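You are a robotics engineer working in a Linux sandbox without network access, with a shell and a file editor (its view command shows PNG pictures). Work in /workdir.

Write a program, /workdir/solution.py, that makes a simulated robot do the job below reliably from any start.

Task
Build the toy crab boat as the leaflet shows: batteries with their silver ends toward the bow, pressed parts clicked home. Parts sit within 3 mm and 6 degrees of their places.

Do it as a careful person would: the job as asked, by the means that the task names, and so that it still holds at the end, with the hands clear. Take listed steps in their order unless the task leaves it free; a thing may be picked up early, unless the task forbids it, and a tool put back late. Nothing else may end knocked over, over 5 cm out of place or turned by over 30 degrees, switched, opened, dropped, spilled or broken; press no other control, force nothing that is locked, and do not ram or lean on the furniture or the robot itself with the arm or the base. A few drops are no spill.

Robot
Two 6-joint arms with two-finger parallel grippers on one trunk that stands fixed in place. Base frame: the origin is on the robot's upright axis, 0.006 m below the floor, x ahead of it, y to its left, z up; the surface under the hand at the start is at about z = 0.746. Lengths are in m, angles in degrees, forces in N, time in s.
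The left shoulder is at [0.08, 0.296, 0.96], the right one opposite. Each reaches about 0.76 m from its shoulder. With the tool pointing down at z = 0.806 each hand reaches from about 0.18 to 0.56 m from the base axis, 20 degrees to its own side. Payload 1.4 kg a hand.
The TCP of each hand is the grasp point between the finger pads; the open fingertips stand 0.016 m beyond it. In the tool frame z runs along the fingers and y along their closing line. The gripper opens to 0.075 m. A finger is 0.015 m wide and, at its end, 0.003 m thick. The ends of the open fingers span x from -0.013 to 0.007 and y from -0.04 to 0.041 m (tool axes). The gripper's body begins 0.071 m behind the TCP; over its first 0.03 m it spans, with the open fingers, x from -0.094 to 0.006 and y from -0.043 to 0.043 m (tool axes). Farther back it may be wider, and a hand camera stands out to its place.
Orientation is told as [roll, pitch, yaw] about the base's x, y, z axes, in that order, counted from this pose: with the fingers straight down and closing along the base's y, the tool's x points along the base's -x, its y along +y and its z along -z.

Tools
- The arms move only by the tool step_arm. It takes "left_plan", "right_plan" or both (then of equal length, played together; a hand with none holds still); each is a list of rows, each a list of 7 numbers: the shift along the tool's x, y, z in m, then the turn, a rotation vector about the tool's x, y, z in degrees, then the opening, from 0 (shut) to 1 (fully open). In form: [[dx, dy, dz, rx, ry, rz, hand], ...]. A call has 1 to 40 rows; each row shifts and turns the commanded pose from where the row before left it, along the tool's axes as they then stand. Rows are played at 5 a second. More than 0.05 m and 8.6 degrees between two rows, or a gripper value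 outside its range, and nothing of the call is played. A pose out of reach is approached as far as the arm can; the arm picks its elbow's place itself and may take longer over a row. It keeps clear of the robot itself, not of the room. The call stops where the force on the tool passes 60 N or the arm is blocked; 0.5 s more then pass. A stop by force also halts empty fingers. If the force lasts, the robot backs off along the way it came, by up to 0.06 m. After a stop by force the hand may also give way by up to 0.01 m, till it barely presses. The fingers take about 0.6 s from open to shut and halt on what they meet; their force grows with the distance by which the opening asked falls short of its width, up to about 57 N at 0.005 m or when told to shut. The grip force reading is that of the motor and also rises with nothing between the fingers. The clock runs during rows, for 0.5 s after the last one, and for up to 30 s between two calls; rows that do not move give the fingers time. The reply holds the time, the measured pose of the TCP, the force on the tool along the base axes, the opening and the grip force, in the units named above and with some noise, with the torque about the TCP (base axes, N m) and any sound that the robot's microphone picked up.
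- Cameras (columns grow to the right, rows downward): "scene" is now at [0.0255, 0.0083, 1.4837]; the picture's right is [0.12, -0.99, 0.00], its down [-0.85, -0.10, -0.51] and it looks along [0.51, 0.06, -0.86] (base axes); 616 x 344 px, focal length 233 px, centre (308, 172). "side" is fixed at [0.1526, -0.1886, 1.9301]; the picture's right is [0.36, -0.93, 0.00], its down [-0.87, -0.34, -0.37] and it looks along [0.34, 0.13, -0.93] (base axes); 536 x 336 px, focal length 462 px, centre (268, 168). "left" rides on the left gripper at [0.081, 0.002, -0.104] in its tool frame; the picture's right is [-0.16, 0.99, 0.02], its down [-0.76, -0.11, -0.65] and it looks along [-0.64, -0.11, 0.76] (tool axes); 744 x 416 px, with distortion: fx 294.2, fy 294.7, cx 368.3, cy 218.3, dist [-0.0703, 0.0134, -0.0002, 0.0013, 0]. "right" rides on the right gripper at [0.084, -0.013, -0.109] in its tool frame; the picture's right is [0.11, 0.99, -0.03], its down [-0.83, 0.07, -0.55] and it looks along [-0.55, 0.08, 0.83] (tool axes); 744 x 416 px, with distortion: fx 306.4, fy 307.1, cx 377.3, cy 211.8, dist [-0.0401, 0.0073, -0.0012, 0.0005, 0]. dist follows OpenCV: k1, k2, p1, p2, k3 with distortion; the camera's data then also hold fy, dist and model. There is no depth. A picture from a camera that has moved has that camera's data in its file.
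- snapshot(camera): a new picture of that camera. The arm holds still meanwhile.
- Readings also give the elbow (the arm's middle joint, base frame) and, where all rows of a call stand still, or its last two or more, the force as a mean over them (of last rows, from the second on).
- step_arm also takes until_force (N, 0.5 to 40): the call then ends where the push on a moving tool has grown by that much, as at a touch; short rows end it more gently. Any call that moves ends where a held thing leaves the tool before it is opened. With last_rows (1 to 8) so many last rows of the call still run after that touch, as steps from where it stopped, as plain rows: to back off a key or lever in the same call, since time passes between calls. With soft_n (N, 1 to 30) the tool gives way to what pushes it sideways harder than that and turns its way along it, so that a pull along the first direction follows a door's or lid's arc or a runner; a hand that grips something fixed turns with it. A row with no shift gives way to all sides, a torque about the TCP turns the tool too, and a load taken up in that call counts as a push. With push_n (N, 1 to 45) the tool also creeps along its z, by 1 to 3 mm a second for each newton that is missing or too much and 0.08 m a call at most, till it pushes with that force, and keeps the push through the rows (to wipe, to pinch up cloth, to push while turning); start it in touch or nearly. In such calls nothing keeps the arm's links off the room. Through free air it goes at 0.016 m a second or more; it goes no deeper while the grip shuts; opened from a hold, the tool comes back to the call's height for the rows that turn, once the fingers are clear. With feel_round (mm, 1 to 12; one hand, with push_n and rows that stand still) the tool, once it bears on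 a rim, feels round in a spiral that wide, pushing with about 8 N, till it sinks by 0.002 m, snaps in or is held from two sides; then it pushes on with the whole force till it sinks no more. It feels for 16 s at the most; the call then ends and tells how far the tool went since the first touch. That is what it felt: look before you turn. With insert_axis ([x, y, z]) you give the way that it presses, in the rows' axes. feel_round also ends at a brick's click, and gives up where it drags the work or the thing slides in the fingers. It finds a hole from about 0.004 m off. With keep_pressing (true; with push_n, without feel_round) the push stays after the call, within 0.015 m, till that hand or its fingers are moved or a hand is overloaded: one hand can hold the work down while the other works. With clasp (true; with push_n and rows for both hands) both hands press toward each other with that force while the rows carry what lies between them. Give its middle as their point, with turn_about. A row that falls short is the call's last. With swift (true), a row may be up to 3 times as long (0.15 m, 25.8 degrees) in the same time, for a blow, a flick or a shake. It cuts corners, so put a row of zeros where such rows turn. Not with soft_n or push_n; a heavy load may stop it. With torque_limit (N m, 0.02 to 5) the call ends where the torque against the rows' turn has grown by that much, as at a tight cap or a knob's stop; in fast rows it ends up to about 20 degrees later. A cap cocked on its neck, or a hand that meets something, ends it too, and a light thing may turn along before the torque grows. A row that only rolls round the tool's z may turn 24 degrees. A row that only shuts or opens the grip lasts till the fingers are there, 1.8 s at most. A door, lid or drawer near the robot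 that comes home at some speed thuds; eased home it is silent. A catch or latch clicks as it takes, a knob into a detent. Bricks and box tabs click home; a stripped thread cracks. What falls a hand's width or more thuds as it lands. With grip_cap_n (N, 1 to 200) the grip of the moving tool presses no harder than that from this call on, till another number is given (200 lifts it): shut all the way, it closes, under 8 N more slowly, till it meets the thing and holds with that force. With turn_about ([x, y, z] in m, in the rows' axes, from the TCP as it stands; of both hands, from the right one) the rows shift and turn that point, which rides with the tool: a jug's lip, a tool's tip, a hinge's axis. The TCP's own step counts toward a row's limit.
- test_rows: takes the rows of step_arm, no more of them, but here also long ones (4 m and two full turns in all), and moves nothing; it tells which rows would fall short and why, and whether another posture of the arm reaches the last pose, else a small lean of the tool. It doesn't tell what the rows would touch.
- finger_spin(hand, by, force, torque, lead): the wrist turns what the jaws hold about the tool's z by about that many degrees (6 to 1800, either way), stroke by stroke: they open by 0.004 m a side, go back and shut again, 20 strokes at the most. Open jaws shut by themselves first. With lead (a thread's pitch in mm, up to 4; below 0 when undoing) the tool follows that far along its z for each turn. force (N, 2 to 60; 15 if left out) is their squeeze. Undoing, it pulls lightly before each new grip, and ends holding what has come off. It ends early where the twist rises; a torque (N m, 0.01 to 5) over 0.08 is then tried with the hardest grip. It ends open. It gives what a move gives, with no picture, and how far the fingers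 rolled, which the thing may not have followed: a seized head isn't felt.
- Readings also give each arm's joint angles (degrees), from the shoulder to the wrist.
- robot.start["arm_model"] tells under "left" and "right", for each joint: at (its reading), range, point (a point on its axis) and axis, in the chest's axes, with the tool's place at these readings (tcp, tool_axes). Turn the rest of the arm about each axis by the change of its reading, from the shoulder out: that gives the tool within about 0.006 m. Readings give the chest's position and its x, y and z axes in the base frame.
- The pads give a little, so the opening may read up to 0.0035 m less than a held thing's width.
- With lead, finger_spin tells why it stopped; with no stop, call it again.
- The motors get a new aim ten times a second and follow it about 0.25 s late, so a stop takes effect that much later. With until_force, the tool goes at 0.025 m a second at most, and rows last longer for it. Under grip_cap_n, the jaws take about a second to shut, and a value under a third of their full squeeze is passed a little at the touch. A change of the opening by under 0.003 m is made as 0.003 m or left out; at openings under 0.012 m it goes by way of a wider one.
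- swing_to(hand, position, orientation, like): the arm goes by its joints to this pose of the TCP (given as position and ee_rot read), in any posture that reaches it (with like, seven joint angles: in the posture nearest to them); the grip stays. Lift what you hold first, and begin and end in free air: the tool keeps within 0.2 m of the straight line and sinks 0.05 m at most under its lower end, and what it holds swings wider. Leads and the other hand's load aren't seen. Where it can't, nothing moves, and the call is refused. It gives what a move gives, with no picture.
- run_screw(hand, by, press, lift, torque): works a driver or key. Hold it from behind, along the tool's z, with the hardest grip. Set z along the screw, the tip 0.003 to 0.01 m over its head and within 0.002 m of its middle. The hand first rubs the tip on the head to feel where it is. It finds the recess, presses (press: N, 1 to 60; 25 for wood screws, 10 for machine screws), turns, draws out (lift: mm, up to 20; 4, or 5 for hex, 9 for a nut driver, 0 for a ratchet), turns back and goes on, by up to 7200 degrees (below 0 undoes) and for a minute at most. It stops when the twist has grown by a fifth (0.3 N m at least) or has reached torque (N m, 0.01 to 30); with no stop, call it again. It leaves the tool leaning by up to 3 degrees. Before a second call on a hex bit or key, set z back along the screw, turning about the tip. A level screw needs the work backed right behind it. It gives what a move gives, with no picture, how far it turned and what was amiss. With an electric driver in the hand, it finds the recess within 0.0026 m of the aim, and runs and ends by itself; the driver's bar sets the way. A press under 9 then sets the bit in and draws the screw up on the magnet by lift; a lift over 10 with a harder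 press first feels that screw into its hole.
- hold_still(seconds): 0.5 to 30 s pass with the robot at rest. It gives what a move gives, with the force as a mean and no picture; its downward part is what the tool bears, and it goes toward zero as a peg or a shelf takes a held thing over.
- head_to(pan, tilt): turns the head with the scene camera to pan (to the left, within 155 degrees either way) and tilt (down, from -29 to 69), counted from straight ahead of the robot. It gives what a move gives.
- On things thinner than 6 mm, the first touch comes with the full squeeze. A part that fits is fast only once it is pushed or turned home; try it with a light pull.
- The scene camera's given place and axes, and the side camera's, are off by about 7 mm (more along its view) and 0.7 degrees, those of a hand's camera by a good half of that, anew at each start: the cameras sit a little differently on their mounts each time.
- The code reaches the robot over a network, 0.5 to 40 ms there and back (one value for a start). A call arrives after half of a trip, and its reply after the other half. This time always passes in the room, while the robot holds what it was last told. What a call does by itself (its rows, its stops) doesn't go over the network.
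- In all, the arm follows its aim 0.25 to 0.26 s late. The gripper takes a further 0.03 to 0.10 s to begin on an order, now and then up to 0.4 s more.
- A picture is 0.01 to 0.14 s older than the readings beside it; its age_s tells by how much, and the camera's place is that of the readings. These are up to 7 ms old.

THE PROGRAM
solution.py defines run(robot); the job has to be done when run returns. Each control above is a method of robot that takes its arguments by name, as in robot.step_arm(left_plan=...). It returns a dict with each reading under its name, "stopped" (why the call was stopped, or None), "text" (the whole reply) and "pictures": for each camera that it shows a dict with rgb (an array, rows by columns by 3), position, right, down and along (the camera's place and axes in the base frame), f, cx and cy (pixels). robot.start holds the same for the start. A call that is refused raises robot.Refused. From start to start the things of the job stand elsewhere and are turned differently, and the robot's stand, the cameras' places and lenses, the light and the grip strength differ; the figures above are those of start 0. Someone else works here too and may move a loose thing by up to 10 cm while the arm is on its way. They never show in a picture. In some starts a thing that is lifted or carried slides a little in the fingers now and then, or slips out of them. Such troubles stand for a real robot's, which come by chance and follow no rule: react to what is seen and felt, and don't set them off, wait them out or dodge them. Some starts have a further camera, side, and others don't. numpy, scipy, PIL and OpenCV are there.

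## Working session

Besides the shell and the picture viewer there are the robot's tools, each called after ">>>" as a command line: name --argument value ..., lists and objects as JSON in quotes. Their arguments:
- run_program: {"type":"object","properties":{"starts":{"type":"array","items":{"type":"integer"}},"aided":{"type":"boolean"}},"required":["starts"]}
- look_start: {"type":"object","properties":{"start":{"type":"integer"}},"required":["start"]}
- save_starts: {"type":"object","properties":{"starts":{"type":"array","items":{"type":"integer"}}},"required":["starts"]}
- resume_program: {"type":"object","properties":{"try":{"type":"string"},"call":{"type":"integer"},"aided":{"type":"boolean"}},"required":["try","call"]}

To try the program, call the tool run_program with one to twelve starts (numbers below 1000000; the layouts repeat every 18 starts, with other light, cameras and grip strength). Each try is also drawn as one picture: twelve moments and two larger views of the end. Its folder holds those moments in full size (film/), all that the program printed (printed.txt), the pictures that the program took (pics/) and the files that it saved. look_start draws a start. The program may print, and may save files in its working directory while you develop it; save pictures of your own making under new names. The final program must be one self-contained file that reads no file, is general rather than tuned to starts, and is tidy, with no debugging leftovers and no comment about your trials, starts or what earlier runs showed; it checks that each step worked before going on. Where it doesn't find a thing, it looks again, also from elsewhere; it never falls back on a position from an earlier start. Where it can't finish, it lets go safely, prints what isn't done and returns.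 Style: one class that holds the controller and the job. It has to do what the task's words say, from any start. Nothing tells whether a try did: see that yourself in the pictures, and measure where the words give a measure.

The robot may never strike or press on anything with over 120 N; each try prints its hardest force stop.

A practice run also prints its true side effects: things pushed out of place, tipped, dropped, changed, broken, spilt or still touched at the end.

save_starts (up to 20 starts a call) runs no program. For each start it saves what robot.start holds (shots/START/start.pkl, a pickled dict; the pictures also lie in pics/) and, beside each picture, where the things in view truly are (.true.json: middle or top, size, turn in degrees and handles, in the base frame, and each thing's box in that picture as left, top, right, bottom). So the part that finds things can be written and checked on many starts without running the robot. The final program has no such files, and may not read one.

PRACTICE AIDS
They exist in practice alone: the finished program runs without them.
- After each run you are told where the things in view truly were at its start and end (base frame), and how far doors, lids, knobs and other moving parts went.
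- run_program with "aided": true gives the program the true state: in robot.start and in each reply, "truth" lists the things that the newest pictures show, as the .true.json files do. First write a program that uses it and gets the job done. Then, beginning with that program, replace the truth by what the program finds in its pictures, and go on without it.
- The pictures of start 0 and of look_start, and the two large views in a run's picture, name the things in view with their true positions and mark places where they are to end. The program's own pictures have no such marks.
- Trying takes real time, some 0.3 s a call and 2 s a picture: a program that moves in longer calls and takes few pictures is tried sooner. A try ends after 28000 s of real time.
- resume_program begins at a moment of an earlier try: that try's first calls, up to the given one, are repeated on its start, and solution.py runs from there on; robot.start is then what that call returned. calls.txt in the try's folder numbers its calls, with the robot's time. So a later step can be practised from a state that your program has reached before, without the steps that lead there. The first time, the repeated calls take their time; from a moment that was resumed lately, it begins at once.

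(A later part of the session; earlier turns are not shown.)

View /workdir/runs/002_start1/pics/000_side.png

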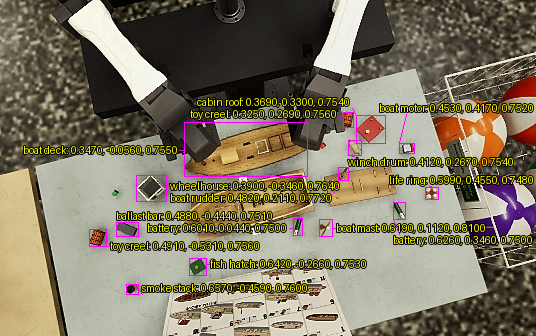

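View /workdir/runs/002_start1/pics/000_left.png

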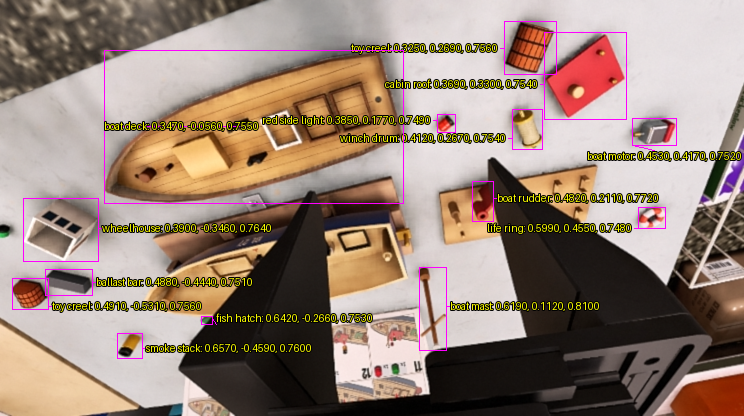

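```bash
cd /workdir; mkdir -p dev; cat > dev/tab.py <<'E'
import json,glob,collections
D=collections.defaultdict(list)
for s in range(20):
    seen={}
    for f in glob.glob(f'shots/{s}/pics/*.true.json'):
        j=json.load(open(f))
        if set(j)!={'time_s','things'}: print(j.keys())
        for t in j['things']:
            seen[(t['name'],tuple(t['centre']))]=t
    for k,t in seen.items(): D[k[0]].append((s,t))
for n,l in D.items():
    print(n, set(k for s,t in l for k in t))
    print('   '+' | '.join(f"{s}:({t['centre'][0]:.2f},{t['centre'][1]:.2f}) y{t['yaw']:.0f} t{t['tilt']}" for s,t in l))
    print('   ',sorted(set(tuple(t['size']) for s,t in l)))
E
python3 dev/tab.py
```

```text
ballast bar {'foot_top_z', 'box', 'size', 'name', 'yaw', 'centre', 'tilt'}
   0:(0.64,0.38) y24 t0 | 1:(0.49,-0.44) y54 t0 | 2:(0.37,0.30) y81 t0 | 3:(0.50,0.19) y72 t0 | 4:(0.38,0.30) y-123 t0 | 5:(0.66,-0.02) y-72 t0 | 6:(0.41,0.32) y131 t0 | 7:(0.39,0.39) y42 t0 | 8:(0.40,0.02) y-112 t0 | 9:(0.41,0.30) y87 t0 | 10:(0.56,0.08) y178 t0 | 11:(0.45,-0.08) y-120 t0 | 12:(0.55,0.32) y-35 t0 | 13:(0.43,0.18) y-19 t0 | 14:(0.51,-0.33) y43 t0 | 15:(0.27,0.22) y63 t0 | 16:(0.62,0.12) y162 t0 | 17:(0.34,0.30) y72 t0 | 18:(0.64,0.38) y24 t0 | 19:(0.49,-0.44) y54 t0
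    [(0.05, 0.022, 0.015), (0.051, 0.023, 0.015), (0.052, 0.023, 0.015), (0.053, 0.024, 0.016), (0.054, 0.024, 0.016), (0.055, 0.024, 0.016), (0.055, 0.025, 0.016), (0.056, 0.025, 0.016), (0.056, 0.025, 0.017), (0.057, 0.025, 0.017), (0.058, 0.026, 0.017)]
toy creel {'foot_top_z', 'box', 'size', 'name', 'yaw', 'centre', 'tilt'}
   0:(0.69,0.49) y111 t0 | 0:(0.28,0.20) y159 t0 | 1:(0.33,0.27) y65 t0 | 1:(0.49,-0.53) y58 t0 | 2:(0.43,-0.22) y179 t0 | 2:(0.24,0.52) y175 t0 | 3:(0.36,0.42) y-90 t0 | 3:(0.36,0.27) y-122 t0 | 4:(0.60,0.55) y-57 t0 | 4:(0.32,0.39) y32 t0 | 5:(0.33,0.21) y180 t0 | 5:(0.72,0.40) y33 t0 | 6:(0.31,0.38) y-127 t0 | 6:(0.43,-0.48) y-136 t0 | 7:(0.27,0.29) y-113 t0 | 7:(0.46,0.16) y-146 t0 | 8:(0.38,-0.67) y-129 t0 | 8:(0.37,0.36) y163 t0 | 9:(0.35,0.24) y150 t0 | 9:(0.38,0.46) y-57 t0 | 10:(0.49,0.27) y-150 t0 | 10:(0.58,0.40) y-159 t0 | 11:(0.61,-0.71) y161 t0 | 11:(0.61,0.18) y-12 t0 | 12:(0.34,0.21) y-18 t0 | 12:(0.32,0.27) y-65 t0 | 13:(0.61,0.24) y-147 t0 | 13:(0.37,0.30) y-166 t0 | 14:(0.41,0.25) y-125 t0 | 14:(0.35,0.17) y-41 t0 | 15:(0.65,0.48) y110 t0 | 15:(0.47,-0.42) y-88 t0 | 16:(0.43,-0.42) y104 t0 | 16:(0.31,0.12) y131 t0 | 17:(0.39,0.22) y130 t0 | 17:(0.53,0.28) y-47 t0 | 18:(0.69,0.49) y111 t0 | 18:(0.28,0.20) y159 t0 | 19:(0.33,0.27) y65 t0 | 19:(0.49,-0.53) y58 t0
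    [(0.028, 0.037, 0.024), (0.029, 0.038, 0.025), (0.03, 0.039, 0.026), (0.03, 0.04, 0.026), (0.03, 0.041, 0.026), (0.031, 0.041, 0.027), (0.031, 0.042, 0.027), (0.032, 0.042, 0.028), (0.032, 0.043, 0.028)]
fish hatch {'foot_top_z', 'box', 'size', 'name', 'yaw', 'centre', 'tilt'}
   0:(0.45,0.21) y-97 t0 | 1:(0.64,-0.27) y-163 t0 | 2:(0.25,0.46) y2 t0 | 3:(0.43,0.19) y-8 t0 | 4:(0.37,0.17) y-115 t0 | 5:(0.35,0.34) y-9 t0 | 6:(0.32,0.16) y-107 t0 | 7:(0.34,0.11) y61 t0 | 8:(0.32,0.29) y-119 t0 | 9:(0.48,0.33) y126 t0 | 10:(0.30,-0.57) y-171 t0 | 11:(0.40,0.03) y-40 t0 | 12:(0.29,0.11) y79 t0 | 13:(0.44,0.12) y175 t0 | 14:(0.57,-0.48) y83 t0 | 15:(0.42,0.44) y-174 t0 | 16:(0.39,-0.57) y136 t0 | 17:(0.50,0.20) y-144 t0 | 18:(0.45,0.21) y-97 t0 | 19:(0.64,-0.27) y-163 t0
    [(0.031, 0.037, 0.018), (0.032, 0.038, 0.019), (0.033, 0.038, 0.019), (0.034, 0.039, 0.02), (0.034, 0.04, 0.02), (0.034, 0.041, 0.02), (0.035, 0.041, 0.02), (0.035, 0.041, 0.021), (0.035, 0.042, 0.021), (0.036, 0.042, 0.021), (0.036, 0.043, 0.021), (0.037, 0.043, 0.022)]
winch drum {'foot_top_z', 'box', 'size', 'name', 'yaw', 'centre', 'tilt'}
   0:(0.45,0.35) y-23 t0 | 1:(0.41,0.27) y108 t0 | 2:(0.67,0.24) y111 t0 | 3:(0.67,0.14) y89 t0 | 4:(0.44,0.24) y39 t0 | 5:(0.66,0.08) y86 t0 | 6:(0.69,0.36) y66 t0 | 7:(0.66,0.35) y68 t0 | 8:(0.65,0.04) y157 t0 | 9:(0.75,0.41) y-154 t0 | 10:(0.48,0.39) y-41 t0 | 11:(0.77,0.06) y23 t0 | 12:(0.52,0.16) y97 t0 | 13:(0.34,0.11) y-71 t0 | 14:(0.61,0.26) y-107 t0 | 15:(0.70,0.28) y79 t0 | 16:(0.63,0.39) y79 t0 | 17:(0.69,0.15) y177 t0 | 18:(0.45,0.35) y-23 t0 | 19:(0.41,0.27) y108 t0
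    [(0.02, 0.048, 0.02), (0.021, 0.049, 0.021), (0.021, 0.05, 0.021), (0.022, 0.051, 0.022), (0.022, 0.052, 0.022), (0.022, 0.053, 0.022), (0.023, 0.053, 0.023), (0.023, 0.054, 0.023), (0.023, 0.055, 0.023), (0.024, 0.056, 0.024)]
wheelhouse {'foot_top_z', 'box', 'size', 'name', 'yaw', 'centre', 'tilt'}
   0:(0.70,-0.08) y-152 t0 | 1:(0.39,-0.35) y121 t0 | 2:(0.70,-0.14) y168 t0 | 3:(0.70,-0.26) y138 t0 | 4:(0.71,-0.22) y-60 t0 | 5:(0.70,-0.24) y174 t0 | 6:(0.66,-0.07) y19 t0 | 7:(0.62,-0.59) y-179 t0 | 8:(0.32,-0.54) y79 t0 | 9:(0.49,-0.36) y-23 t0 | 10:(0.23,-0.45) y-45 t0 | 11:(0.46,0.21) y102 t0 | 12:(0.39,-0.54) y17 t0 | 13:(0.49,-0.49) y-116 t0 | 14:(0.77,-0.44) y71 t0 | 15:(0.30,0.40) y-143 t0 | 16:(0.68,-0.56) y-117 t0 | 17:(0.68,-0.25) y76 t0 | 18:(0.70,-0.08) y-152 t0 | 19:(0.39,-0.35) y121 t0
    [(0.052, 0.046, 0.039), (0.053, 0.048, 0.04), (0.054, 0.048, 0.04), (0.055, 0.049, 0.041), (0.055, 0.05, 0.042), (0.056, 0.05, 0.042), (0.057, 0.051, 0.043), (0.058, 0.051, 0.043), (0.058, 0.052, 0.044), (0.059, 0.053, 0.045), (0.06, 0.054, 0.045), (0.061, 0.054, 0.045)]
smoke stack {'foot_top_z', 'box', 'size', 'name', 'yaw', 'centre', 'tilt'}
   0:(0.36,-0.35) y6 t0 | 1:(0.66,-0.46) y49 t0 | 2:(0.55,-0.23) y75 t0 | 3:(0.43,-0.32) y-31 t0 | 4:(0.47,-0.36) y-113 t0 | 5:(0.46,-0.21) y-3 t0 | 6:(0.28,0.53) y-55 t0 | 7:(0.54,-0.43) y-119 t0 | 8:(0.66,-0.45) y-31 t0 | 9:(0.40,-0.28) y-1 t0 | 10:(0.39,-0.21) y-10 t0 | 11:(0.22,-0.52) y-68 t0 | 12:(0.48,-0.63) y-75 t0 | 13:(0.56,-0.39) y159 t0 | 14:(0.42,-0.40) y73 t0 | 15:(0.70,-0.32) y-53 t0 | 16:(0.36,0.07) y-173 t0 | 17:(0.31,-0.14) y-141 t0 | 18:(0.36,-0.35) y6 t0 | 19:(0.66,-0.46) y49 t0
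    [(0.02, 0.019, 0.032), (0.021, 0.02, 0.033), (0.021, 0.02, 0.034), (0.022, 0.021, 0.035), (0.023, 0.021, 0.036), (0.023, 0.022, 0.036), (0.023, 0.022, 0.037), (0.024, 0.022, 0.037), (0.024, 0.022, 0.038), (0.024, 0.023, 0.038)]
boat mast {'foot_top_z', 'box', 'size', 'name', 'yaw', 'centre', 'tilt'}
   0:(0.43,0.49) y26 t0 | 1:(0.62,0.11) y-134 t0 | 2:(0.32,0.37) y116 t0 | 3:(0.70,-0.02) y-86 t0 | 4:(0.57,0.40) y36 t0 | 5:(0.40,0.12) y-114 t0 | 6:(0.64,0.54) y-51 t0 | 7:(0.65,0.42) y39 t0 | 8:(0.47,0.28) y122 t0 | 9:(0.70,0.18) y18 t0 | 10:(0.59,0.22) y-4 t0 | 11:(0.67,-0.06) y-75 t0 | 12:(0.41,0.24) y80 t0 | 13:(0.48,0.41) y-39 t0 | 14:(0.60,0.45) y121 t0 | 15:(0.34,0.19) y-127 t0 | 16:(0.44,0.29) y51 t0 | 17:(0.51,0.24) y-130 t92 | 18:(0.43,0.49) y26 t0 | 19:(0.62,0.11) y-134 t0
    [(0.015, 0.048, 0.123), (0.015, 0.049, 0.126), (0.015, 0.05, 0.128), (0.016, 0.051, 0.131), (0.016, 0.052, 0.132), (0.016, 0.052, 0.133), (0.016, 0.053, 0.135), (0.016, 0.053, 0.136), (0.016, 0.053, 0.137), (0.017, 0.054, 0.138), (0.017, 0.055, 0.141), (0.017, 0.056, 0.142), (0.017, 0.056, 0.143), (0.017, 0.056, 0.144)]
life ring {'foot_top_z', 'box', 'size', 'name', 'yaw', 'centre', 'tilt'}
   0:(0.54,-0.39) y-4 t0 | 1:(0.60,0.46) y56 t0 | 2:(0.43,-0.35) y-46 t0 | 3:(0.42,-0.53) y103 t0 | 4:(0.53,-0.30) y51 t0 | 5:(0.41,-0.43) y153 t0 | 6:(0.48,-0.25) y30 t0 | 7:(0.43,-0.43) y-16 t0 | 8:(0.41,-0.48) y-37 t0 | 9:(0.43,-0.09) y8 t0 | 10:(0.25,-0.37) y95 t0 | 11:(0.26,-0.67) y-117 t0 | 12:(0.48,-0.46) y161 t0 | 13:(0.72,-0.45) y173 t0 | 14:(0.64,-0.48) y-60 t0 | 15:(0.68,-0.55) y-27 t0 | 16:(0.62,-0.28) y140 t0 | 17:(0.53,-0.27) y-119 t0 | 18:(0.54,-0.39) y-4 t0 | 19:(0.60,0.46) y56 t0
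    [(0.032, 0.032, 0.009), (0.033, 0.033, 0.01), (0.034, 0.034, 0.01), (0.035, 0.035, 0.01), (0.036, 0.036, 0.01), (0.037, 0.037, 0.011), (0.038, 0.038, 0.011)]
boat rudder {'foot_top_z', 'box', 'size', 'name', 'yaw', 'centre', 'tilt'}
   0:(0.35,0.44) y59 t0 | 1:(0.48,0.21) y-50 t0 | 2:(0.60,0.45) y-50 t0 | 3:(0.61,0.38) y-1 t0 | 4:(0.46,0.32) y-97 t0 | 5:(0.42,0.25) y-12 t0 | 6:(0.42,0.51) y90 t0 | 7:(0.37,0.21) y10 t0 | 8:(0.40,0.21) y174 t0 | 9:(0.52,0.24) y-58 t90 | 10:(0.50,0.20) y-54 t0 | 11:(0.52,0.08) y83 t0 | 12:(0.68,0.12) y10 t0 | 13:(0.55,0.11) y62 t0 | 14:(0.64,0.11) y-82 t0 | 15:(0.50,0.25) y-24 t0 | 16:(0.23,0.26) y112 t0 | 17:(0.59,0.31) y101 t90 | 18:(0.35,0.44) y59 t0 | 19:(0.48,0.21) y-50 t0
    [(0.04, 0.012, 0.039), (0.041, 0.013, 0.04), (0.042, 0.013, 0.041), (0.043, 0.013, 0.042), (0.044, 0.014, 0.043), (0.045, 0.014, 0.044), (0.046, 0.014, 0.045)]
battery {'foot_top_z', 'box', 'size', 'name', 'yaw', 'centre', 'tilt'}
   0:(0.35,0.23) y-126 t0 | 0:(0.32,0.35) y-154 t0 | 1:(0.60,0.04) y-29 t0 | 1:(0.63,0.35) y13 t0 | 2:(0.31,0.29) y94 t0 | 2:(0.42,0.53) y-176 t11 | 3:(0.68,0.42) y-22 t0 | 3:(0.51,0.29) y-42 t11 | 4:(0.35,0.24) y-146 t0 | 4:(0.63,0.43) y-11 t0 | 5:(0.71,0.30) y-178 t0 | 5:(0.70,0.24) y45 t0 | 6:(0.65,0.18) y60 t0 | 6:(0.49,0.42) y15 t0 | 7:(0.52,0.09) y-24 t119 | 7:(0.64,0.12) y174 t0 | 8:(0.61,0.23) y179 t0 | 8:(0.39,0.26) y-163 t0 | 9:(0.70,0.32) y-73 t0 | 9:(0.32,0.34) y-21 t0 | 10:(0.64,0.34) y107 t12 | 10:(0.74,0.23) y62 t0 | 11:(0.46,-0.02) y160 t0 | 11:(0.73,-0.13) y-103 t0 | 12:(0.69,0.23) y110 t0 | 12:(0.62,-0.01) y53 t0 | 13:(0.67,0.03) y-14 t0 | 13:(0.66,0.18) y-150 t0 | 14:(0.26,0.09) y-7 t0 | 14:(0.42,0.14) y30 t0 | 15:(0.48,0.28) y-108 t0 | 15:(0.63,0.33) y73 t0 | 16:(0.37,0.38) y-167 t0 | 16:(0.38,0.31) y-74 t0 | 17:(0.46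,0.40) y62 t0 | 17:(0.68,0.04) y113 t0 | 18:(0.35,0.23) y-126 t0 | 18:(0.32,0.35) y-154 t0 | 19:(0.60,0.04) y-29 t0 | 19:(0.63,0.35) y13 t0
    [(0.046, 0.013, 0.013), (0.048, 0.013, 0.013), (0.049, 0.014, 0.014), (0.05, 0.014, 0.014), (0.051, 0.014, 0.014), (0.052, 0.015, 0.015), (0.053, 0.015, 0.015), (0.054, 0.015, 0.015)]
boat motor {'foot_top_z', 'box', 'size', 'name', 'yaw', 'centre', 'tilt'}
   0:(0.42,0.11) y-41 t0 | 1:(0.45,0.42) y84 t0 | 2:(0.44,0.30) y-165 t0 | 3:(0.32,0.18) y139 t0 | 4:(0.53,0.22) y31 t0 | 5:(0.48,0.17) y-82 t0 | 6:(0.60,-0.45) y-132 t0 | 7:(0.40,0.26) y-137 t0 | 8:(0.34,0.21) y-71 t0 | 9:(0.76,0.16) y-111 t0 | 10:(0.44,0.19) y1 t0 | 11:(0.35,0.10) y-168 t0 | 12:(0.55,-0.56) y-7 t0 | 13:(0.56,0.40) y-114 t0 | 14:(0.51,0.44) y-114 t0 | 15:(0.75,-0.21) y40 t0 | 16:(0.35,0.17) y112 t0 | 17:(0.42,0.31) y-66 t0 | 18:(0.42,0.10) y-41 t0 | 19:(0.45,0.42) y84 t0
    [(0.039, 0.022, 0.017), (0.04, 0.023, 0.017), (0.041, 0.024, 0.018), (0.042, 0.024, 0.018), (0.043, 0.024, 0.018), (0.043, 0.025, 0.018), (0.043, 0.025, 0.019), (0.044, 0.025, 0.019), (0.045, 0.025, 0.019), (0.045, 0.026, 0.019)]
boat deck {'foot_top_z', 'box', 'size', 'name', 'yaw', 'centre', 'tilt'}
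   0:(0.35,-0.05) y101 t0 | 1:(0.35,-0.06) y-88 t0 | 2:(0.37,0.05) y-73 t0 | 3:(0.39,-0.06) y-89 t0 | 4:(0.40,-0.05) y-70 t0 | 5:(0.36,-0.12) y-89 t0 | 6:(0.36,-0.03) y89 t0 | 7:(0.38,-0.15) y-82 t0 | 8:(0.38,-0.22) y-84 t0 | 9:(0.34,-0.01) y-94 t0 | 10:(0.32,-0.05) y-104 t0 | 11:(0.30,-0.30) y-108 t0 | 12:(0.35,-0.14) y-96 t0 | 13:(0.37,-0.14) y-86 t0 | 14:(0.37,-0.18) y-86 t0 | 15:(0.40,-0.11) y-82 t0 | 16:(0.35,-0.14) y-90 t0 | 17:(0.41,-0.08) y-92 t0 | 18:(0.35,-0.05) y101 t0 | 19:(0.35,-0.06) y-88 t0
    [(0.333, 0.107, 0.022), (0.342, 0.11, 0.023), (0.345, 0.111, 0.023), (0.355, 0.114, 0.024), (0.357, 0.115, 0.024), (0.36, 0.116, 0.024), (0.365, 0.118, 0.024), (0.368, 0.119, 0.025), (0.37, 0.119, 0.025), (0.373, 0.12, 0.025), (0.374, 0.12, 0.025), (0.375, 0.121, 0.025), (0.382, 0.123, 0.025), (0.386, 0.124, 0.026), (0.386, 0.125, 0.026), (0.389, 0.125, 0.026)]
cabin roof {'foot_top_z', 'box', 'size', 'name', 'yaw', 'centre', 'tilt'}
   0:(0.72,-0.50) y48 t0 | 1:(0.37,0.33) y118 t0 | 2:(0.36,0.44) y177 t0 | 3:(0.60,-0.35) y11 t0 | 4:(0.54,-0.52) y-176 t0 | 5:(0.46,-0.61) y141 t0 | 6:(0.62,-0.30) y105 t0 | 7:(0.49,-0.55) y-123 t0 | 8:(0.47,0.11) y-14 t0 | 9:(0.62,-0.42) y-37 t0 | 10:(0.35,-0.42) y120 t0 | 11:(0.53,-0.43) y110 t0 | 12:(0.56,-0.49) y-155 t0 | 13:(0.69,-0.32) y50 t0 | 14:(0.38,0.39) y125 t0 | 15:(0.55,-0.52) y-60 t0 | 16:(0.68,0.31) y-124 t0 | 17:(0.46,-0.40) y-118 t0 | 18:(0.72,-0.50) y48 t0 | 19:(0.37,0.33) y118 t0
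    [(0.061, 0.052, 0.021), (0.063, 0.053, 0.022), (0.063, 0.054, 0.022), (0.065, 0.055, 0.023), (0.066, 0.056, 0.023), (0.067, 0.057, 0.023), (0.068, 0.057, 0.024), (0.068, 0.058, 0.024), (0.069, 0.058, 0.024), (0.07, 0.059, 0.024), (0.071, 0.06, 0.025), (0.071, 0.061, 0.025)]
red side light {'foot_top_z', 'box', 'size', 'name', 'yaw', 'centre', 'tilt'}
   0:(0.52,-0.26) y-20 t90 | 1:(0.39,0.18) y29 t90 | 2:(0.61,-0.26) y-91 t90 | 3:(0.54,-0.47) y79 t90 | 4:(0.62,-0.35) y-128 t90 | 5:(0.51,-0.43) y-130 t90 | 6:(0.53,-0.19) y-38 t90 | 7:(0.71,-0.38) y-162 t90 | 8:(0.50,-0.44) y-44 t90 | 9:(0.50,-0.43) y-86 t90 | 10:(0.45,-0.51) y-158 t90 | 11:(0.26,-0.52) y85 t90 | 12:(0.36,-0.39) y-60 t90 | 13:(0.29,-0.24) y154 t90 | 14:(0.22,0.28) y62 t90 | 15:(0.36,-0.36) y-91 t90 | 16:(0.52,-0.58) y110 t90 | 17:(0.40,-0.32) y42 t90 | 18:(0.52,-0.26) y-20 t90 | 19:(0.39,0.18) y29 t90
    [(0.013, 0.012, 0.016), (0.013, 0.013, 0.017), (0.014, 0.013, 0.017), (0.014, 0.013, 0.018), (0.014, 0.014, 0.018), (0.015, 0.014, 0.018)]
```

```bash
cd /workdir; python3 -c "
from PIL import Image
ims=[Image.open(f'shots/{s}/pics/000_side.png') for s in range(2,11)]
W=Image.new('RGB',(536*3,336*3))
for i,m in enumerate(ims): W.paste(m,((i%3)*536,(i//3)*336))
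W.save('dev/v.png')
"
```

```text
(no output)
```

View /workdir/dev/v.png

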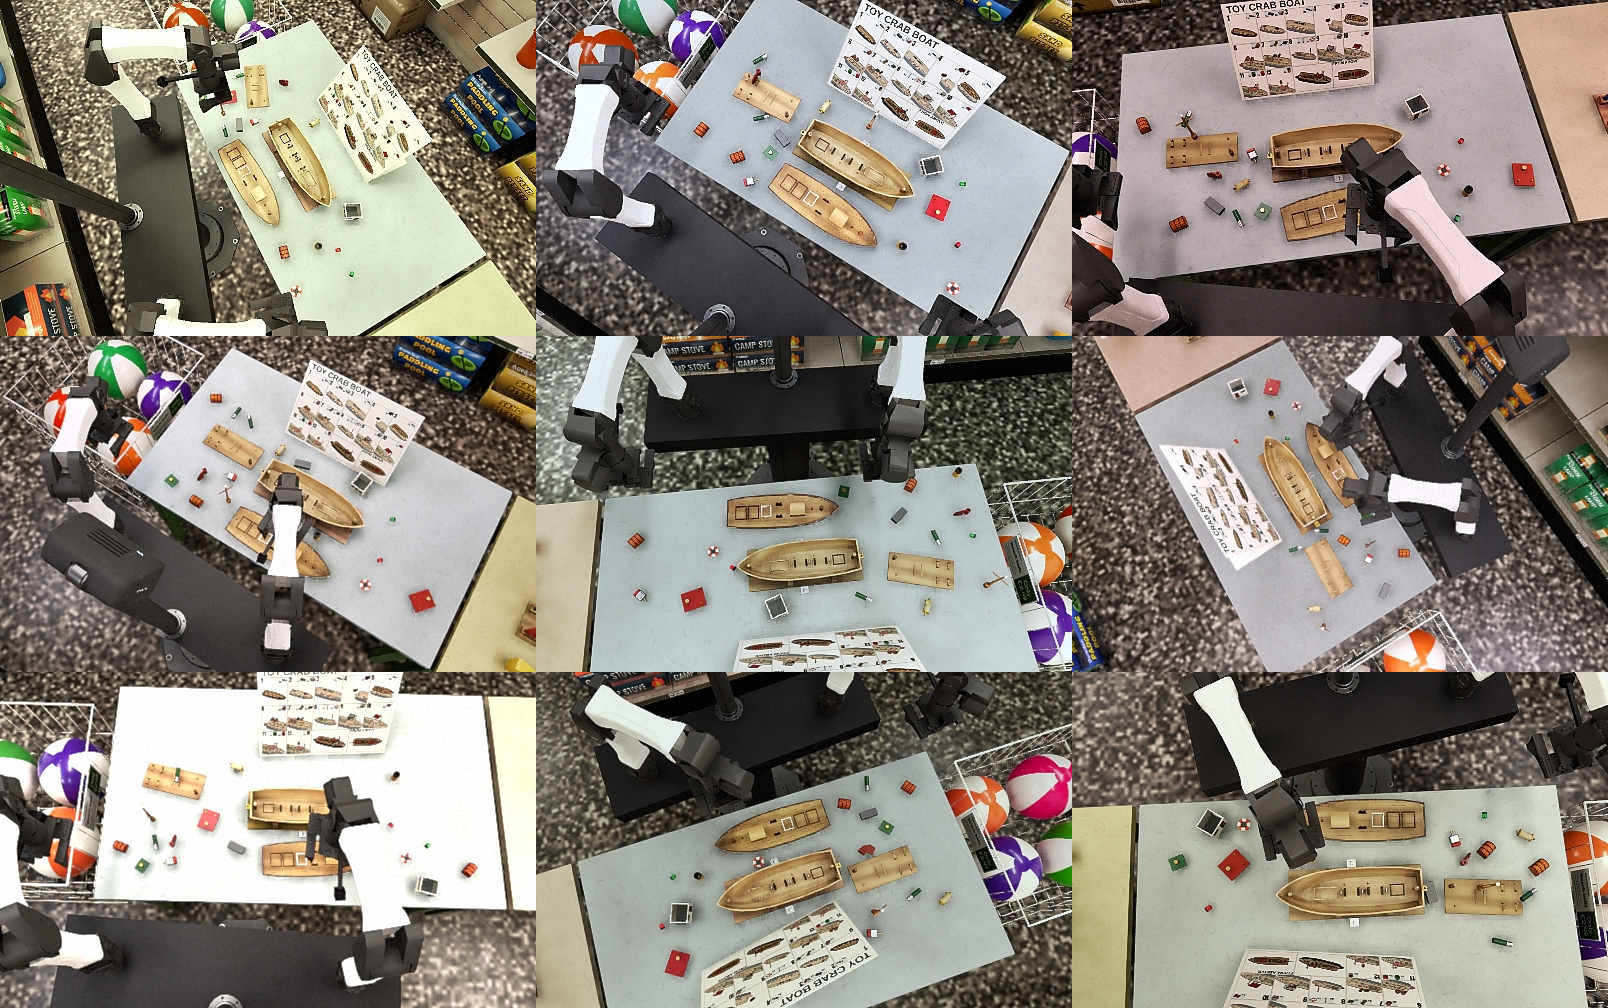

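```bash
cd /workdir; cat > dev/base0.py <<'E'
import numpy as np, pickle, time, os
from scipy.spatial.transform import Rotation as Rot
DOWN = np.diag([-1.0, 1.0, -1.0])
def rpy(r, p, y): return Rot.from_euler('xyz', [r, p, y], degrees=True).as_matrix() @ DOWN
class X:
    def __init__(s, robot):
        s.r = robot; s.last = robot.start
        s.cmd = {h: s.pose(h) for h in ('left', 'right')}
        s.log = []
    def pose(s, h):
        return np.array(s.last[h + '_position']), rpy(*s.last[h + '_ee_rot'])
    def move(s, h, p, R, g=1.0, step=0.04, hold=0, **kw):
        p0, R0 = s.cmd[h]; p = np.array(p, float)
        rv = Rot.from_matrix(R0.T @ R).as_rotvec()
        n = max(1, int(np.ceil(np.linalg.norm(p - p0) / step)), int(np.ceil(np.degrees(np.linalg.norm(rv)) / 8)))
        rows = []
        for i in range(n):
            Ri = R0 @ Rot.from_rotvec(rv * i / n).as_matrix()
            rows.append([*map(float, Ri.T @ (p - p0) / n), *map(float, np.degrees(rv / n)), g])
        rows += [[0, 0, 0, 0, 0, 0, g]] * hold
        t = time.time()
        s.last = s.r.step_arm(**{h + '_plan': rows}, **kw)
        s.cmd[h] = (p, R)
        q, Q = s.pose(h)
        print(h, 'n', n, 'cmd', p.round(4), 'err', ((q - p) * 1000).round(1), np.degrees(Rot.from_matrix(Q @ R.T).as_rotvec()).round(1), 'F', s.last[h + '_contact_force'], s.last['stopped'], 't', s.last['t'], 'real %.1f' % (time.time() - t), list(s.last.get('pictures', {})))
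    def snap(s, c):
        t = time.time()
        r = s.r.snapshot(camera=c)
        s.log.append((c, r, {k: v for k, v in s.last.items() if k != 'pictures'}))
        print('snap', c, 'real %.1f' % (time.time() - t))
        return r
    def save(s):
        pickle.dump(s.log, open('log.pkl', 'wb'))
E
cat dev/base0.py > solution.py; cat >> solution.py <<'E'
def run(robot):
    print(os.getcwd(), os.path.exists('/workdir/dev'), os.cpu_count())
    x = X(robot)
    x.move('left', [0.3, 0.4, 1.0], rpy(0, 0, 0))
    print(x.last['text'])
    x.move('right', [0.3, -0.4, 1.0], rpy(0, 0, 0))
    r = x.snap('scene'); print(r['text'], list(r))
    x.snap('side')
    for y in (0.16, 0.07, -0.02):
        for z in (1.03, 0.95):
            x.move('left', [0.72, y, z], rpy(0, -50, 0))
            x.snap('left')
    x.move('left', [0.6, 0.1, 1.0], rpy(0, 0, 0))
    x.save()
E
```

```text
(no output)
```

>>> run_program --starts '[0]' --aided true

```text
start 0: the program ran to its end; ended at 14 s after 17 calls; force stops 0; side effects: none; picture: runs/003_start0/film.png
truly, at the start (base frame, m): ballast bar middle [0.644, 0.384, 0.754], turned 24.0 degrees; toy creel middle [0.693, 0.491, 0.76], turned 111.0 degrees; toy creel middle [0.281, 0.197, 0.76], turned 159.0 degrees; fish hatch middle [0.452, 0.214, 0.756], turned -97.0 degrees; winch drum middle [0.446, 0.352, 0.757], turned -23.0 degrees; wheelhouse middle [0.705, -0.082, 0.768], turned -152.0 degrees; smoke stack middle [0.356, -0.349, 0.764], turned 6.0 degrees; boat mast middle [0.435, 0.487, 0.815], turned 26.0 degrees; life ring middle [0.535, -0.385, 0.751], turned -4.0 degrees; boat rudder middle [0.35, 0.44, 0.768], turned 59.0 degrees; battery middle [0.35, 0.228, 0.753], turned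 -126.0 degrees; battery middle [0.32, 0.346, 0.753], turned -154.0 degrees; boat motor middle [0.425, 0.106, 0.755], turned -41.0 degrees; boat deck middle [0.348, -0.051, 0.759], turned 101.0 degrees; cabin roof middle [0.722, -0.496, 0.758], turned 48.0 degrees; red side light middle [0.52, -0.256, 0.753], turned -20.0 degrees
truly, at the end (base frame, m): ballast bar middle [0.644, 0.384, 0.754], turned 24.0 degrees; toy creel middle [0.693, 0.491, 0.76], turned 111.0 degrees; toy creel middle [0.281, 0.197, 0.76], turned 159.0 degrees; fish hatch middle [0.452, 0.214, 0.756], turned -97.0 degrees; winch drum middle [0.446, 0.352, 0.757], turned -23.0 degrees; wheelhouse middle [0.705, -0.082, 0.768], turned -152.0 degrees; smoke stack middle [0.356, -0.349, 0.764], turned 6.0 degrees; boat mast middle [0.435, 0.487, 0.815], turned 26.0 degrees; life ring middle [0.535, -0.385, 0.751], turned -4.0 degrees; boat rudder middle [0.35, 0.44, 0.768], turned 59.0 degrees; battery middle [0.35, 0.228, 0.753], turned -126.0 degrees; battery middle [0.32, 0.346, 0.753], turned -154.0 degrees; boat motor middle [0.425, 0.106, 0.755], turned -41.0 degrees; boat deck middle [0.348, -0.051, 0.759], turned 101.0 degrees; cabin roof middle [0.722, -0.496, 0.758], turned 48.0 degrees; red side light middle [0.52, -0.256, 0.753], turned -20.0 degrees
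/workdir/runs/003_start0 True 2
left n 5 cmd [0.3 0.4 1. ] err [-2.4 -2.8 -3.1] [0.5 0.1 1.8] F [-1.8, -1.0, -2.3] None t 1.6 real 0.9 []
t: 1.6
left_position: [0.2976, 0.3972, 0.9969]
left_ee_rot: [0.5, 0.1, 1.8]
left_contact_force: [-1.8, -1.0, -2.3]
left_torque: [0.0, -0.07, 0.05]
left_opening: 0.075
left_grasp_force: 0.0
left_joint angles: [-19.0, 5.8, 0.0, 94.7, 79.5, 90.5, -17.2]
left_elbow: [0.1039, 0.3149, 1.223]
right_position: [0.2572, -0.0841, 1.0263]
right_ee_rot: [0.6, 0.4, 0.5]
right_contact_force: [0.1, 0.1, -1.0]
right_torque: [0.0, -0.05, 0.01]
right_opening: 0.075
right_grasp_force: 0.0
right_joint angles: [41.5, 12.2, 0.0, 80.5, 87.2, 89.3, 41.0]
right_elbow: [0.117, -0.2501, 1.2181]
left joints allow a turn about the tool's z of: [100.0, -140.0]
chest position: [0.0, 0.0002, 0.96]
chest axes: [[1.0, 0.0, 0.0], [0.0, 1.0, 0.0], [0.0, 0.0, 1.0]]
head pan, tilt: [6.6, 59.0]
right n 8 cmd [ 0.3 -0.4  1. ] err [-6.8  3.4  1. ] [-0.2  0.7 -2.1] F [-3.3, -0.4, -1.7] None t 3.7 real 1.2 []
snap scene real 0.4
taken ['stopped', 'text', 'taken', 'truth', 'pictures']
snap side real 0.3
left n 13 cmd [0.72 0.16 1.03] err [-95.2  54.   -4.2] [-0.3 10.4 -1.1] F [-3.7, 0.2, -2.3] None t 6.5 real 1.5 []
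snap left real 0.8
left n 3 cmd [0.72 0.16 0.95] err [-117.2   57.7  -17.8] [ 0.5 14.6 -0.7] F [5.7, -1.5, 0.8] None t 7.7 real 0.6 []
snap left real 0.5
left n 4 cmd [0.72 0.07 1.03] err [-99.5  75.3 -22.9] [-0.4 10.2 -1.2] F [-4.1, 1.4, -2.1] None t 9.1 real 0.8 []
snap left real 0.7
left n 3 cmd [0.72 0.07 0.95] err [-123.3   81.2  -39.5] [ 0.9 14.6 -0.5] F [5.4, -1.3, 0.5] None t 10.2 real 0.7 []
snap left real 0.6
left n 4 cmd [ 0.72 -0.02  1.03] err [-99.4 104.5 -48.8] [-1.3  8.5 -1.5] F [-3.5, 1.6, -0.8] None t 11.4 real 0.6 []
snap left real 0.7
left n 3 cmd [ 0.72 -0.02  0.95] err [-127.6  114.9  -69.8] [ 1.3 14.6 -0.6] F [5.6, -1.5, 0.5] None t 12.6 real 0.7 []
snap left real 0.6
left n 7 cmd [0.6 0.1 1. ] err [-50.3  45.8 -65.2] [  0.2 -16.8   0.5] F [-2.3, 1.1, 0.2] None t 14.0 real 0.8 []
```

```bash
cd /workdir; ls runs/003_start0 runs/003_start0/pics runs/003_start0/film; cat runs/003_start0/calls.txt | cut -c1-300; python3 -c "
import pickle
L=pickle.load(open('runs/003_start0/log.pkl','rb'))
print(L[2][2]['text'])
print(L[3][2]['text'])
"
```

```text
runs/003_start0:
calls.txt
film
film.png
log.pkl
pics
printed.txt
solution.py

runs/003_start0/film:
00_0s.png
01_0s.png
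02_4s.png
03_4s.png
04_4s.png
05_4s.png
06_9s.png
07_9s.png
08_9s.png
09_9s.png
10_14s.png
11_14s.png

runs/003_start0/pics:
000_left.json
000_left.png
000_right.json
000_right.png
000_scene.json
000_scene.png
000_side.json
000_side.png
003_scene.json
003_scene.png
004_side.json
004_side.png
006_left.json
006_left.png
008_left.json
008_left.png
011_left.json
011_left.png
013_left.json
013_left.png
015_left.json
015_left.png
017_left.json
017_left.png
1 1.6 s step_arm
2 3.7 s step_arm
3 3.7 s snapshot
4 3.8 s snapshot
5 6.5 s step_arm
6 6.5 s snapshot
7 7.7 s step_arm
8 7.7 s snapshot
9 9.1 s step_arm
10 9.1 s snapshot
11 10.2 s step_arm
12 10.2 s snapshot
13 11.4 s step_arm
14 11.4 s snapshot
15 12.6 s step_arm
16 12.6 s snapshot
17 14.0 s step_arm
t: 6.5
left_position: [0.6248, 0.214, 1.0258]
left_ee_rot: [-0.5, -39.6, -0.7]
left_contact_force: [-3.7, 0.2, -2.3]
left_torque: [-0.01, -0.05, -0.01]
left_opening: 0.075
left_grasp_force: 0.1
left_joint angles: [9.6, 53.2, 0.0, 21.8, 65.6, 95.2, 6.9]
left_elbow: [0.288, 0.261, 1.1181]
left hand out of reach, approached as far as the arm can: row 11 (row 11: the arm can't take that pose from this posture; short by 0.034 m and 3.0 degrees)
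right_position: [0.2938, -0.4002, 1.0017]
right_ee_rot: [-0.2, 0.4, -0.3]
right_contact_force: [-1.9, 1.2, -1.8]
right_torque: [0.0, 0.01, -0.05]
right_opening: 0.075
right_grasp_force: 0.1
right_joint angles: [-19.7, 5.5, 0.0, 94.0, 80.8, 90.3, -19.4]
right_elbow: [0.1031, -0.3151, 1.223]
left joints allow a turn about the tool's z of: [130.0, -110.0]
chest position: [0.0, 0.0002, 0.96]
chest axes: [[1.0, 0.0, 0.0], [0.0, 1.0, 0.0], [0.0, 0.0, 1.0]]
head pan, tilt: [6.6, 59.0]
t: 7.7
left_position: [0.6028, 0.2177, 0.9322]
left_ee_rot: [0.5, -35.4, -1.0]
left_contact_force: [5.7, -1.5, 0.8]
left_torque: [-0.04, 0.04, -0.03]
left_opening: 0.075
left_grasp_force: 0.2
left_joint angles: [9.7, 41.4, 0.0, 63.3, 40.2, 95.6, 7.2]
left_elbow: [0.2519, 0.2672, 1.1579]
right_position: [0.2938, -0.4002, 1.0016]
right_ee_rot: [-0.2, 0.4, -0.3]
right_contact_force: [-2.5, 2.0, -2.2]
right_torque: [0.0, 0.03, -0.03]
right_opening: 0.075
right_grasp_force: 0.1
right_joint angles: [-19.7, 5.5, 0.0, 94.0, 80.8, 90.3, -19.4]
right_elbow: [0.1031, -0.3151, 1.223]
left joints allow a turn about the tool's z of: [130.0, -110.0]
chest position: [0.0, 0.0002, 0.96]
chest axes: [[1.0, 0.0, 0.0], [0.0, 1.0, 0.0], [0.0, 0.0, 1.0]]
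head pan, tilt: [6.6, 59.0]
```

View /workdir/runs/003_start0/film.png

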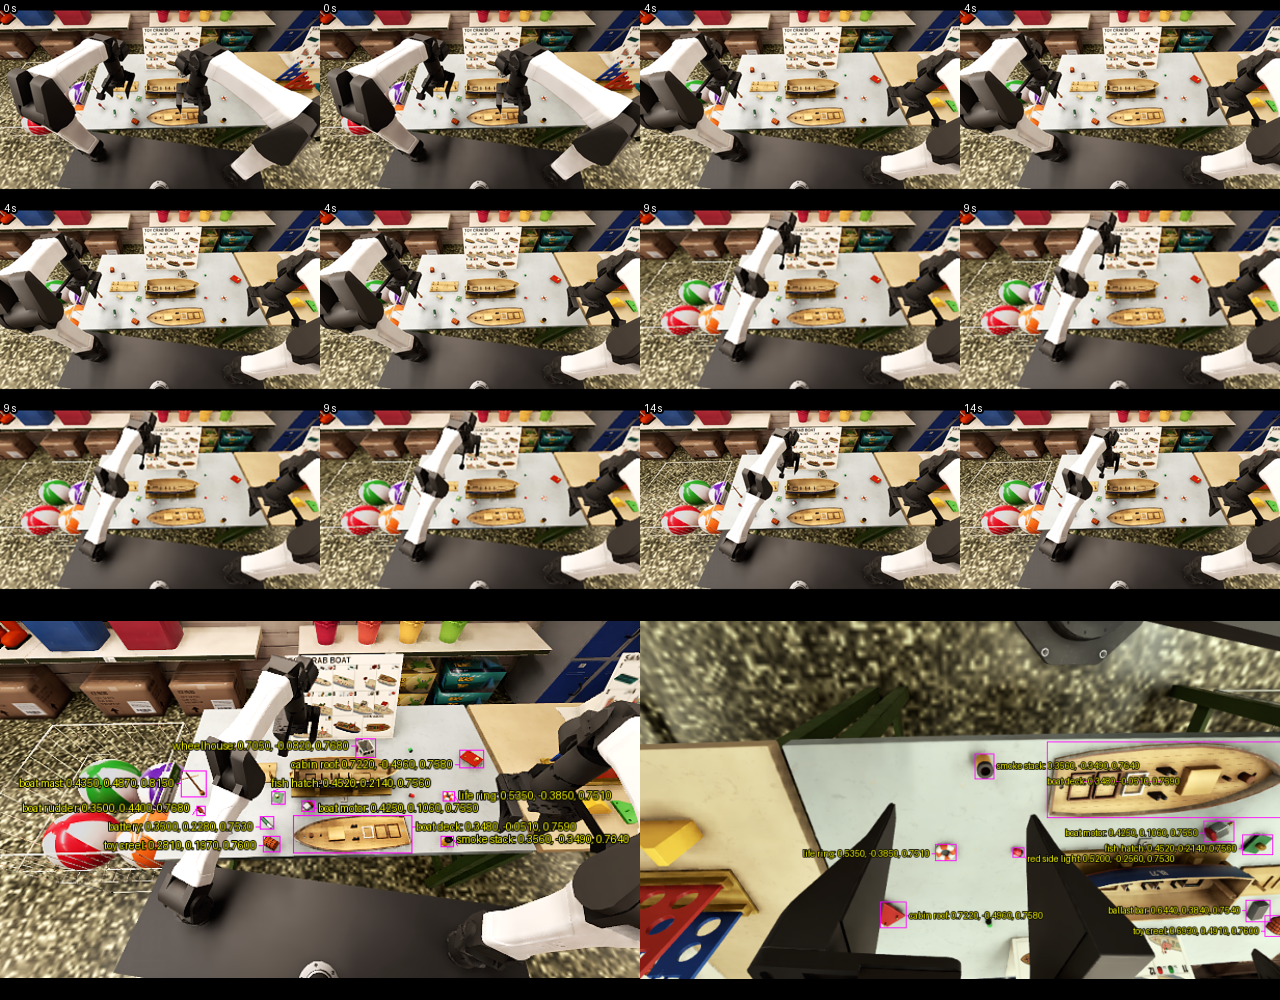

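```bash
cd /workdir; cat > dev/mont.py <<'E'
import sys
from PIL import Image
def mont(files,cols=2,rot=True,scale=1,out='dev/v.png',crop=None):
    ims=[Image.open(f).convert('RGB') if isinstance(f,str) else Image.fromarray(f) for f in files]
    if rot: ims=[m.rotate(180) for m in ims]
    if crop: ims=[m.crop(crop) for m in ims]
    ims=[m.resize((int(m.width*scale),int(m.height*scale)),Image.BICUBIC) for m in ims]
    w=max(m.width for m in ims);h=max(m.height for m in ims)
    W=Image.new('RGB',(w*cols,h*((len(ims)+cols-1)//cols)))
    for i,m in enumerate(ims): W.paste(m,((i%cols)*w,(i//cols)*h))
    W.save(out)
if __name__=='__main__':
    import argparse
    a=argparse.ArgumentParser();a.add_argument('f',nargs='+');a.add_argument('-c',type=int,default=2);a.add_argument('-r',action='store_true');a.add_argument('-s',type=float,default=1);a.add_argument('-o',default='/workdir/dev/v.png');a.add_argument('-k',default=None)
    a=a.parse_args();mont(a.f,a.c,a.r,a.s,a.o,tuple(map(int,a.k.split(','))) if a.k else None)
E
python3 dev/mont.py -r runs/003_start0/pics/{006,011,013,017}_left.png
```

```text
(no output)
```

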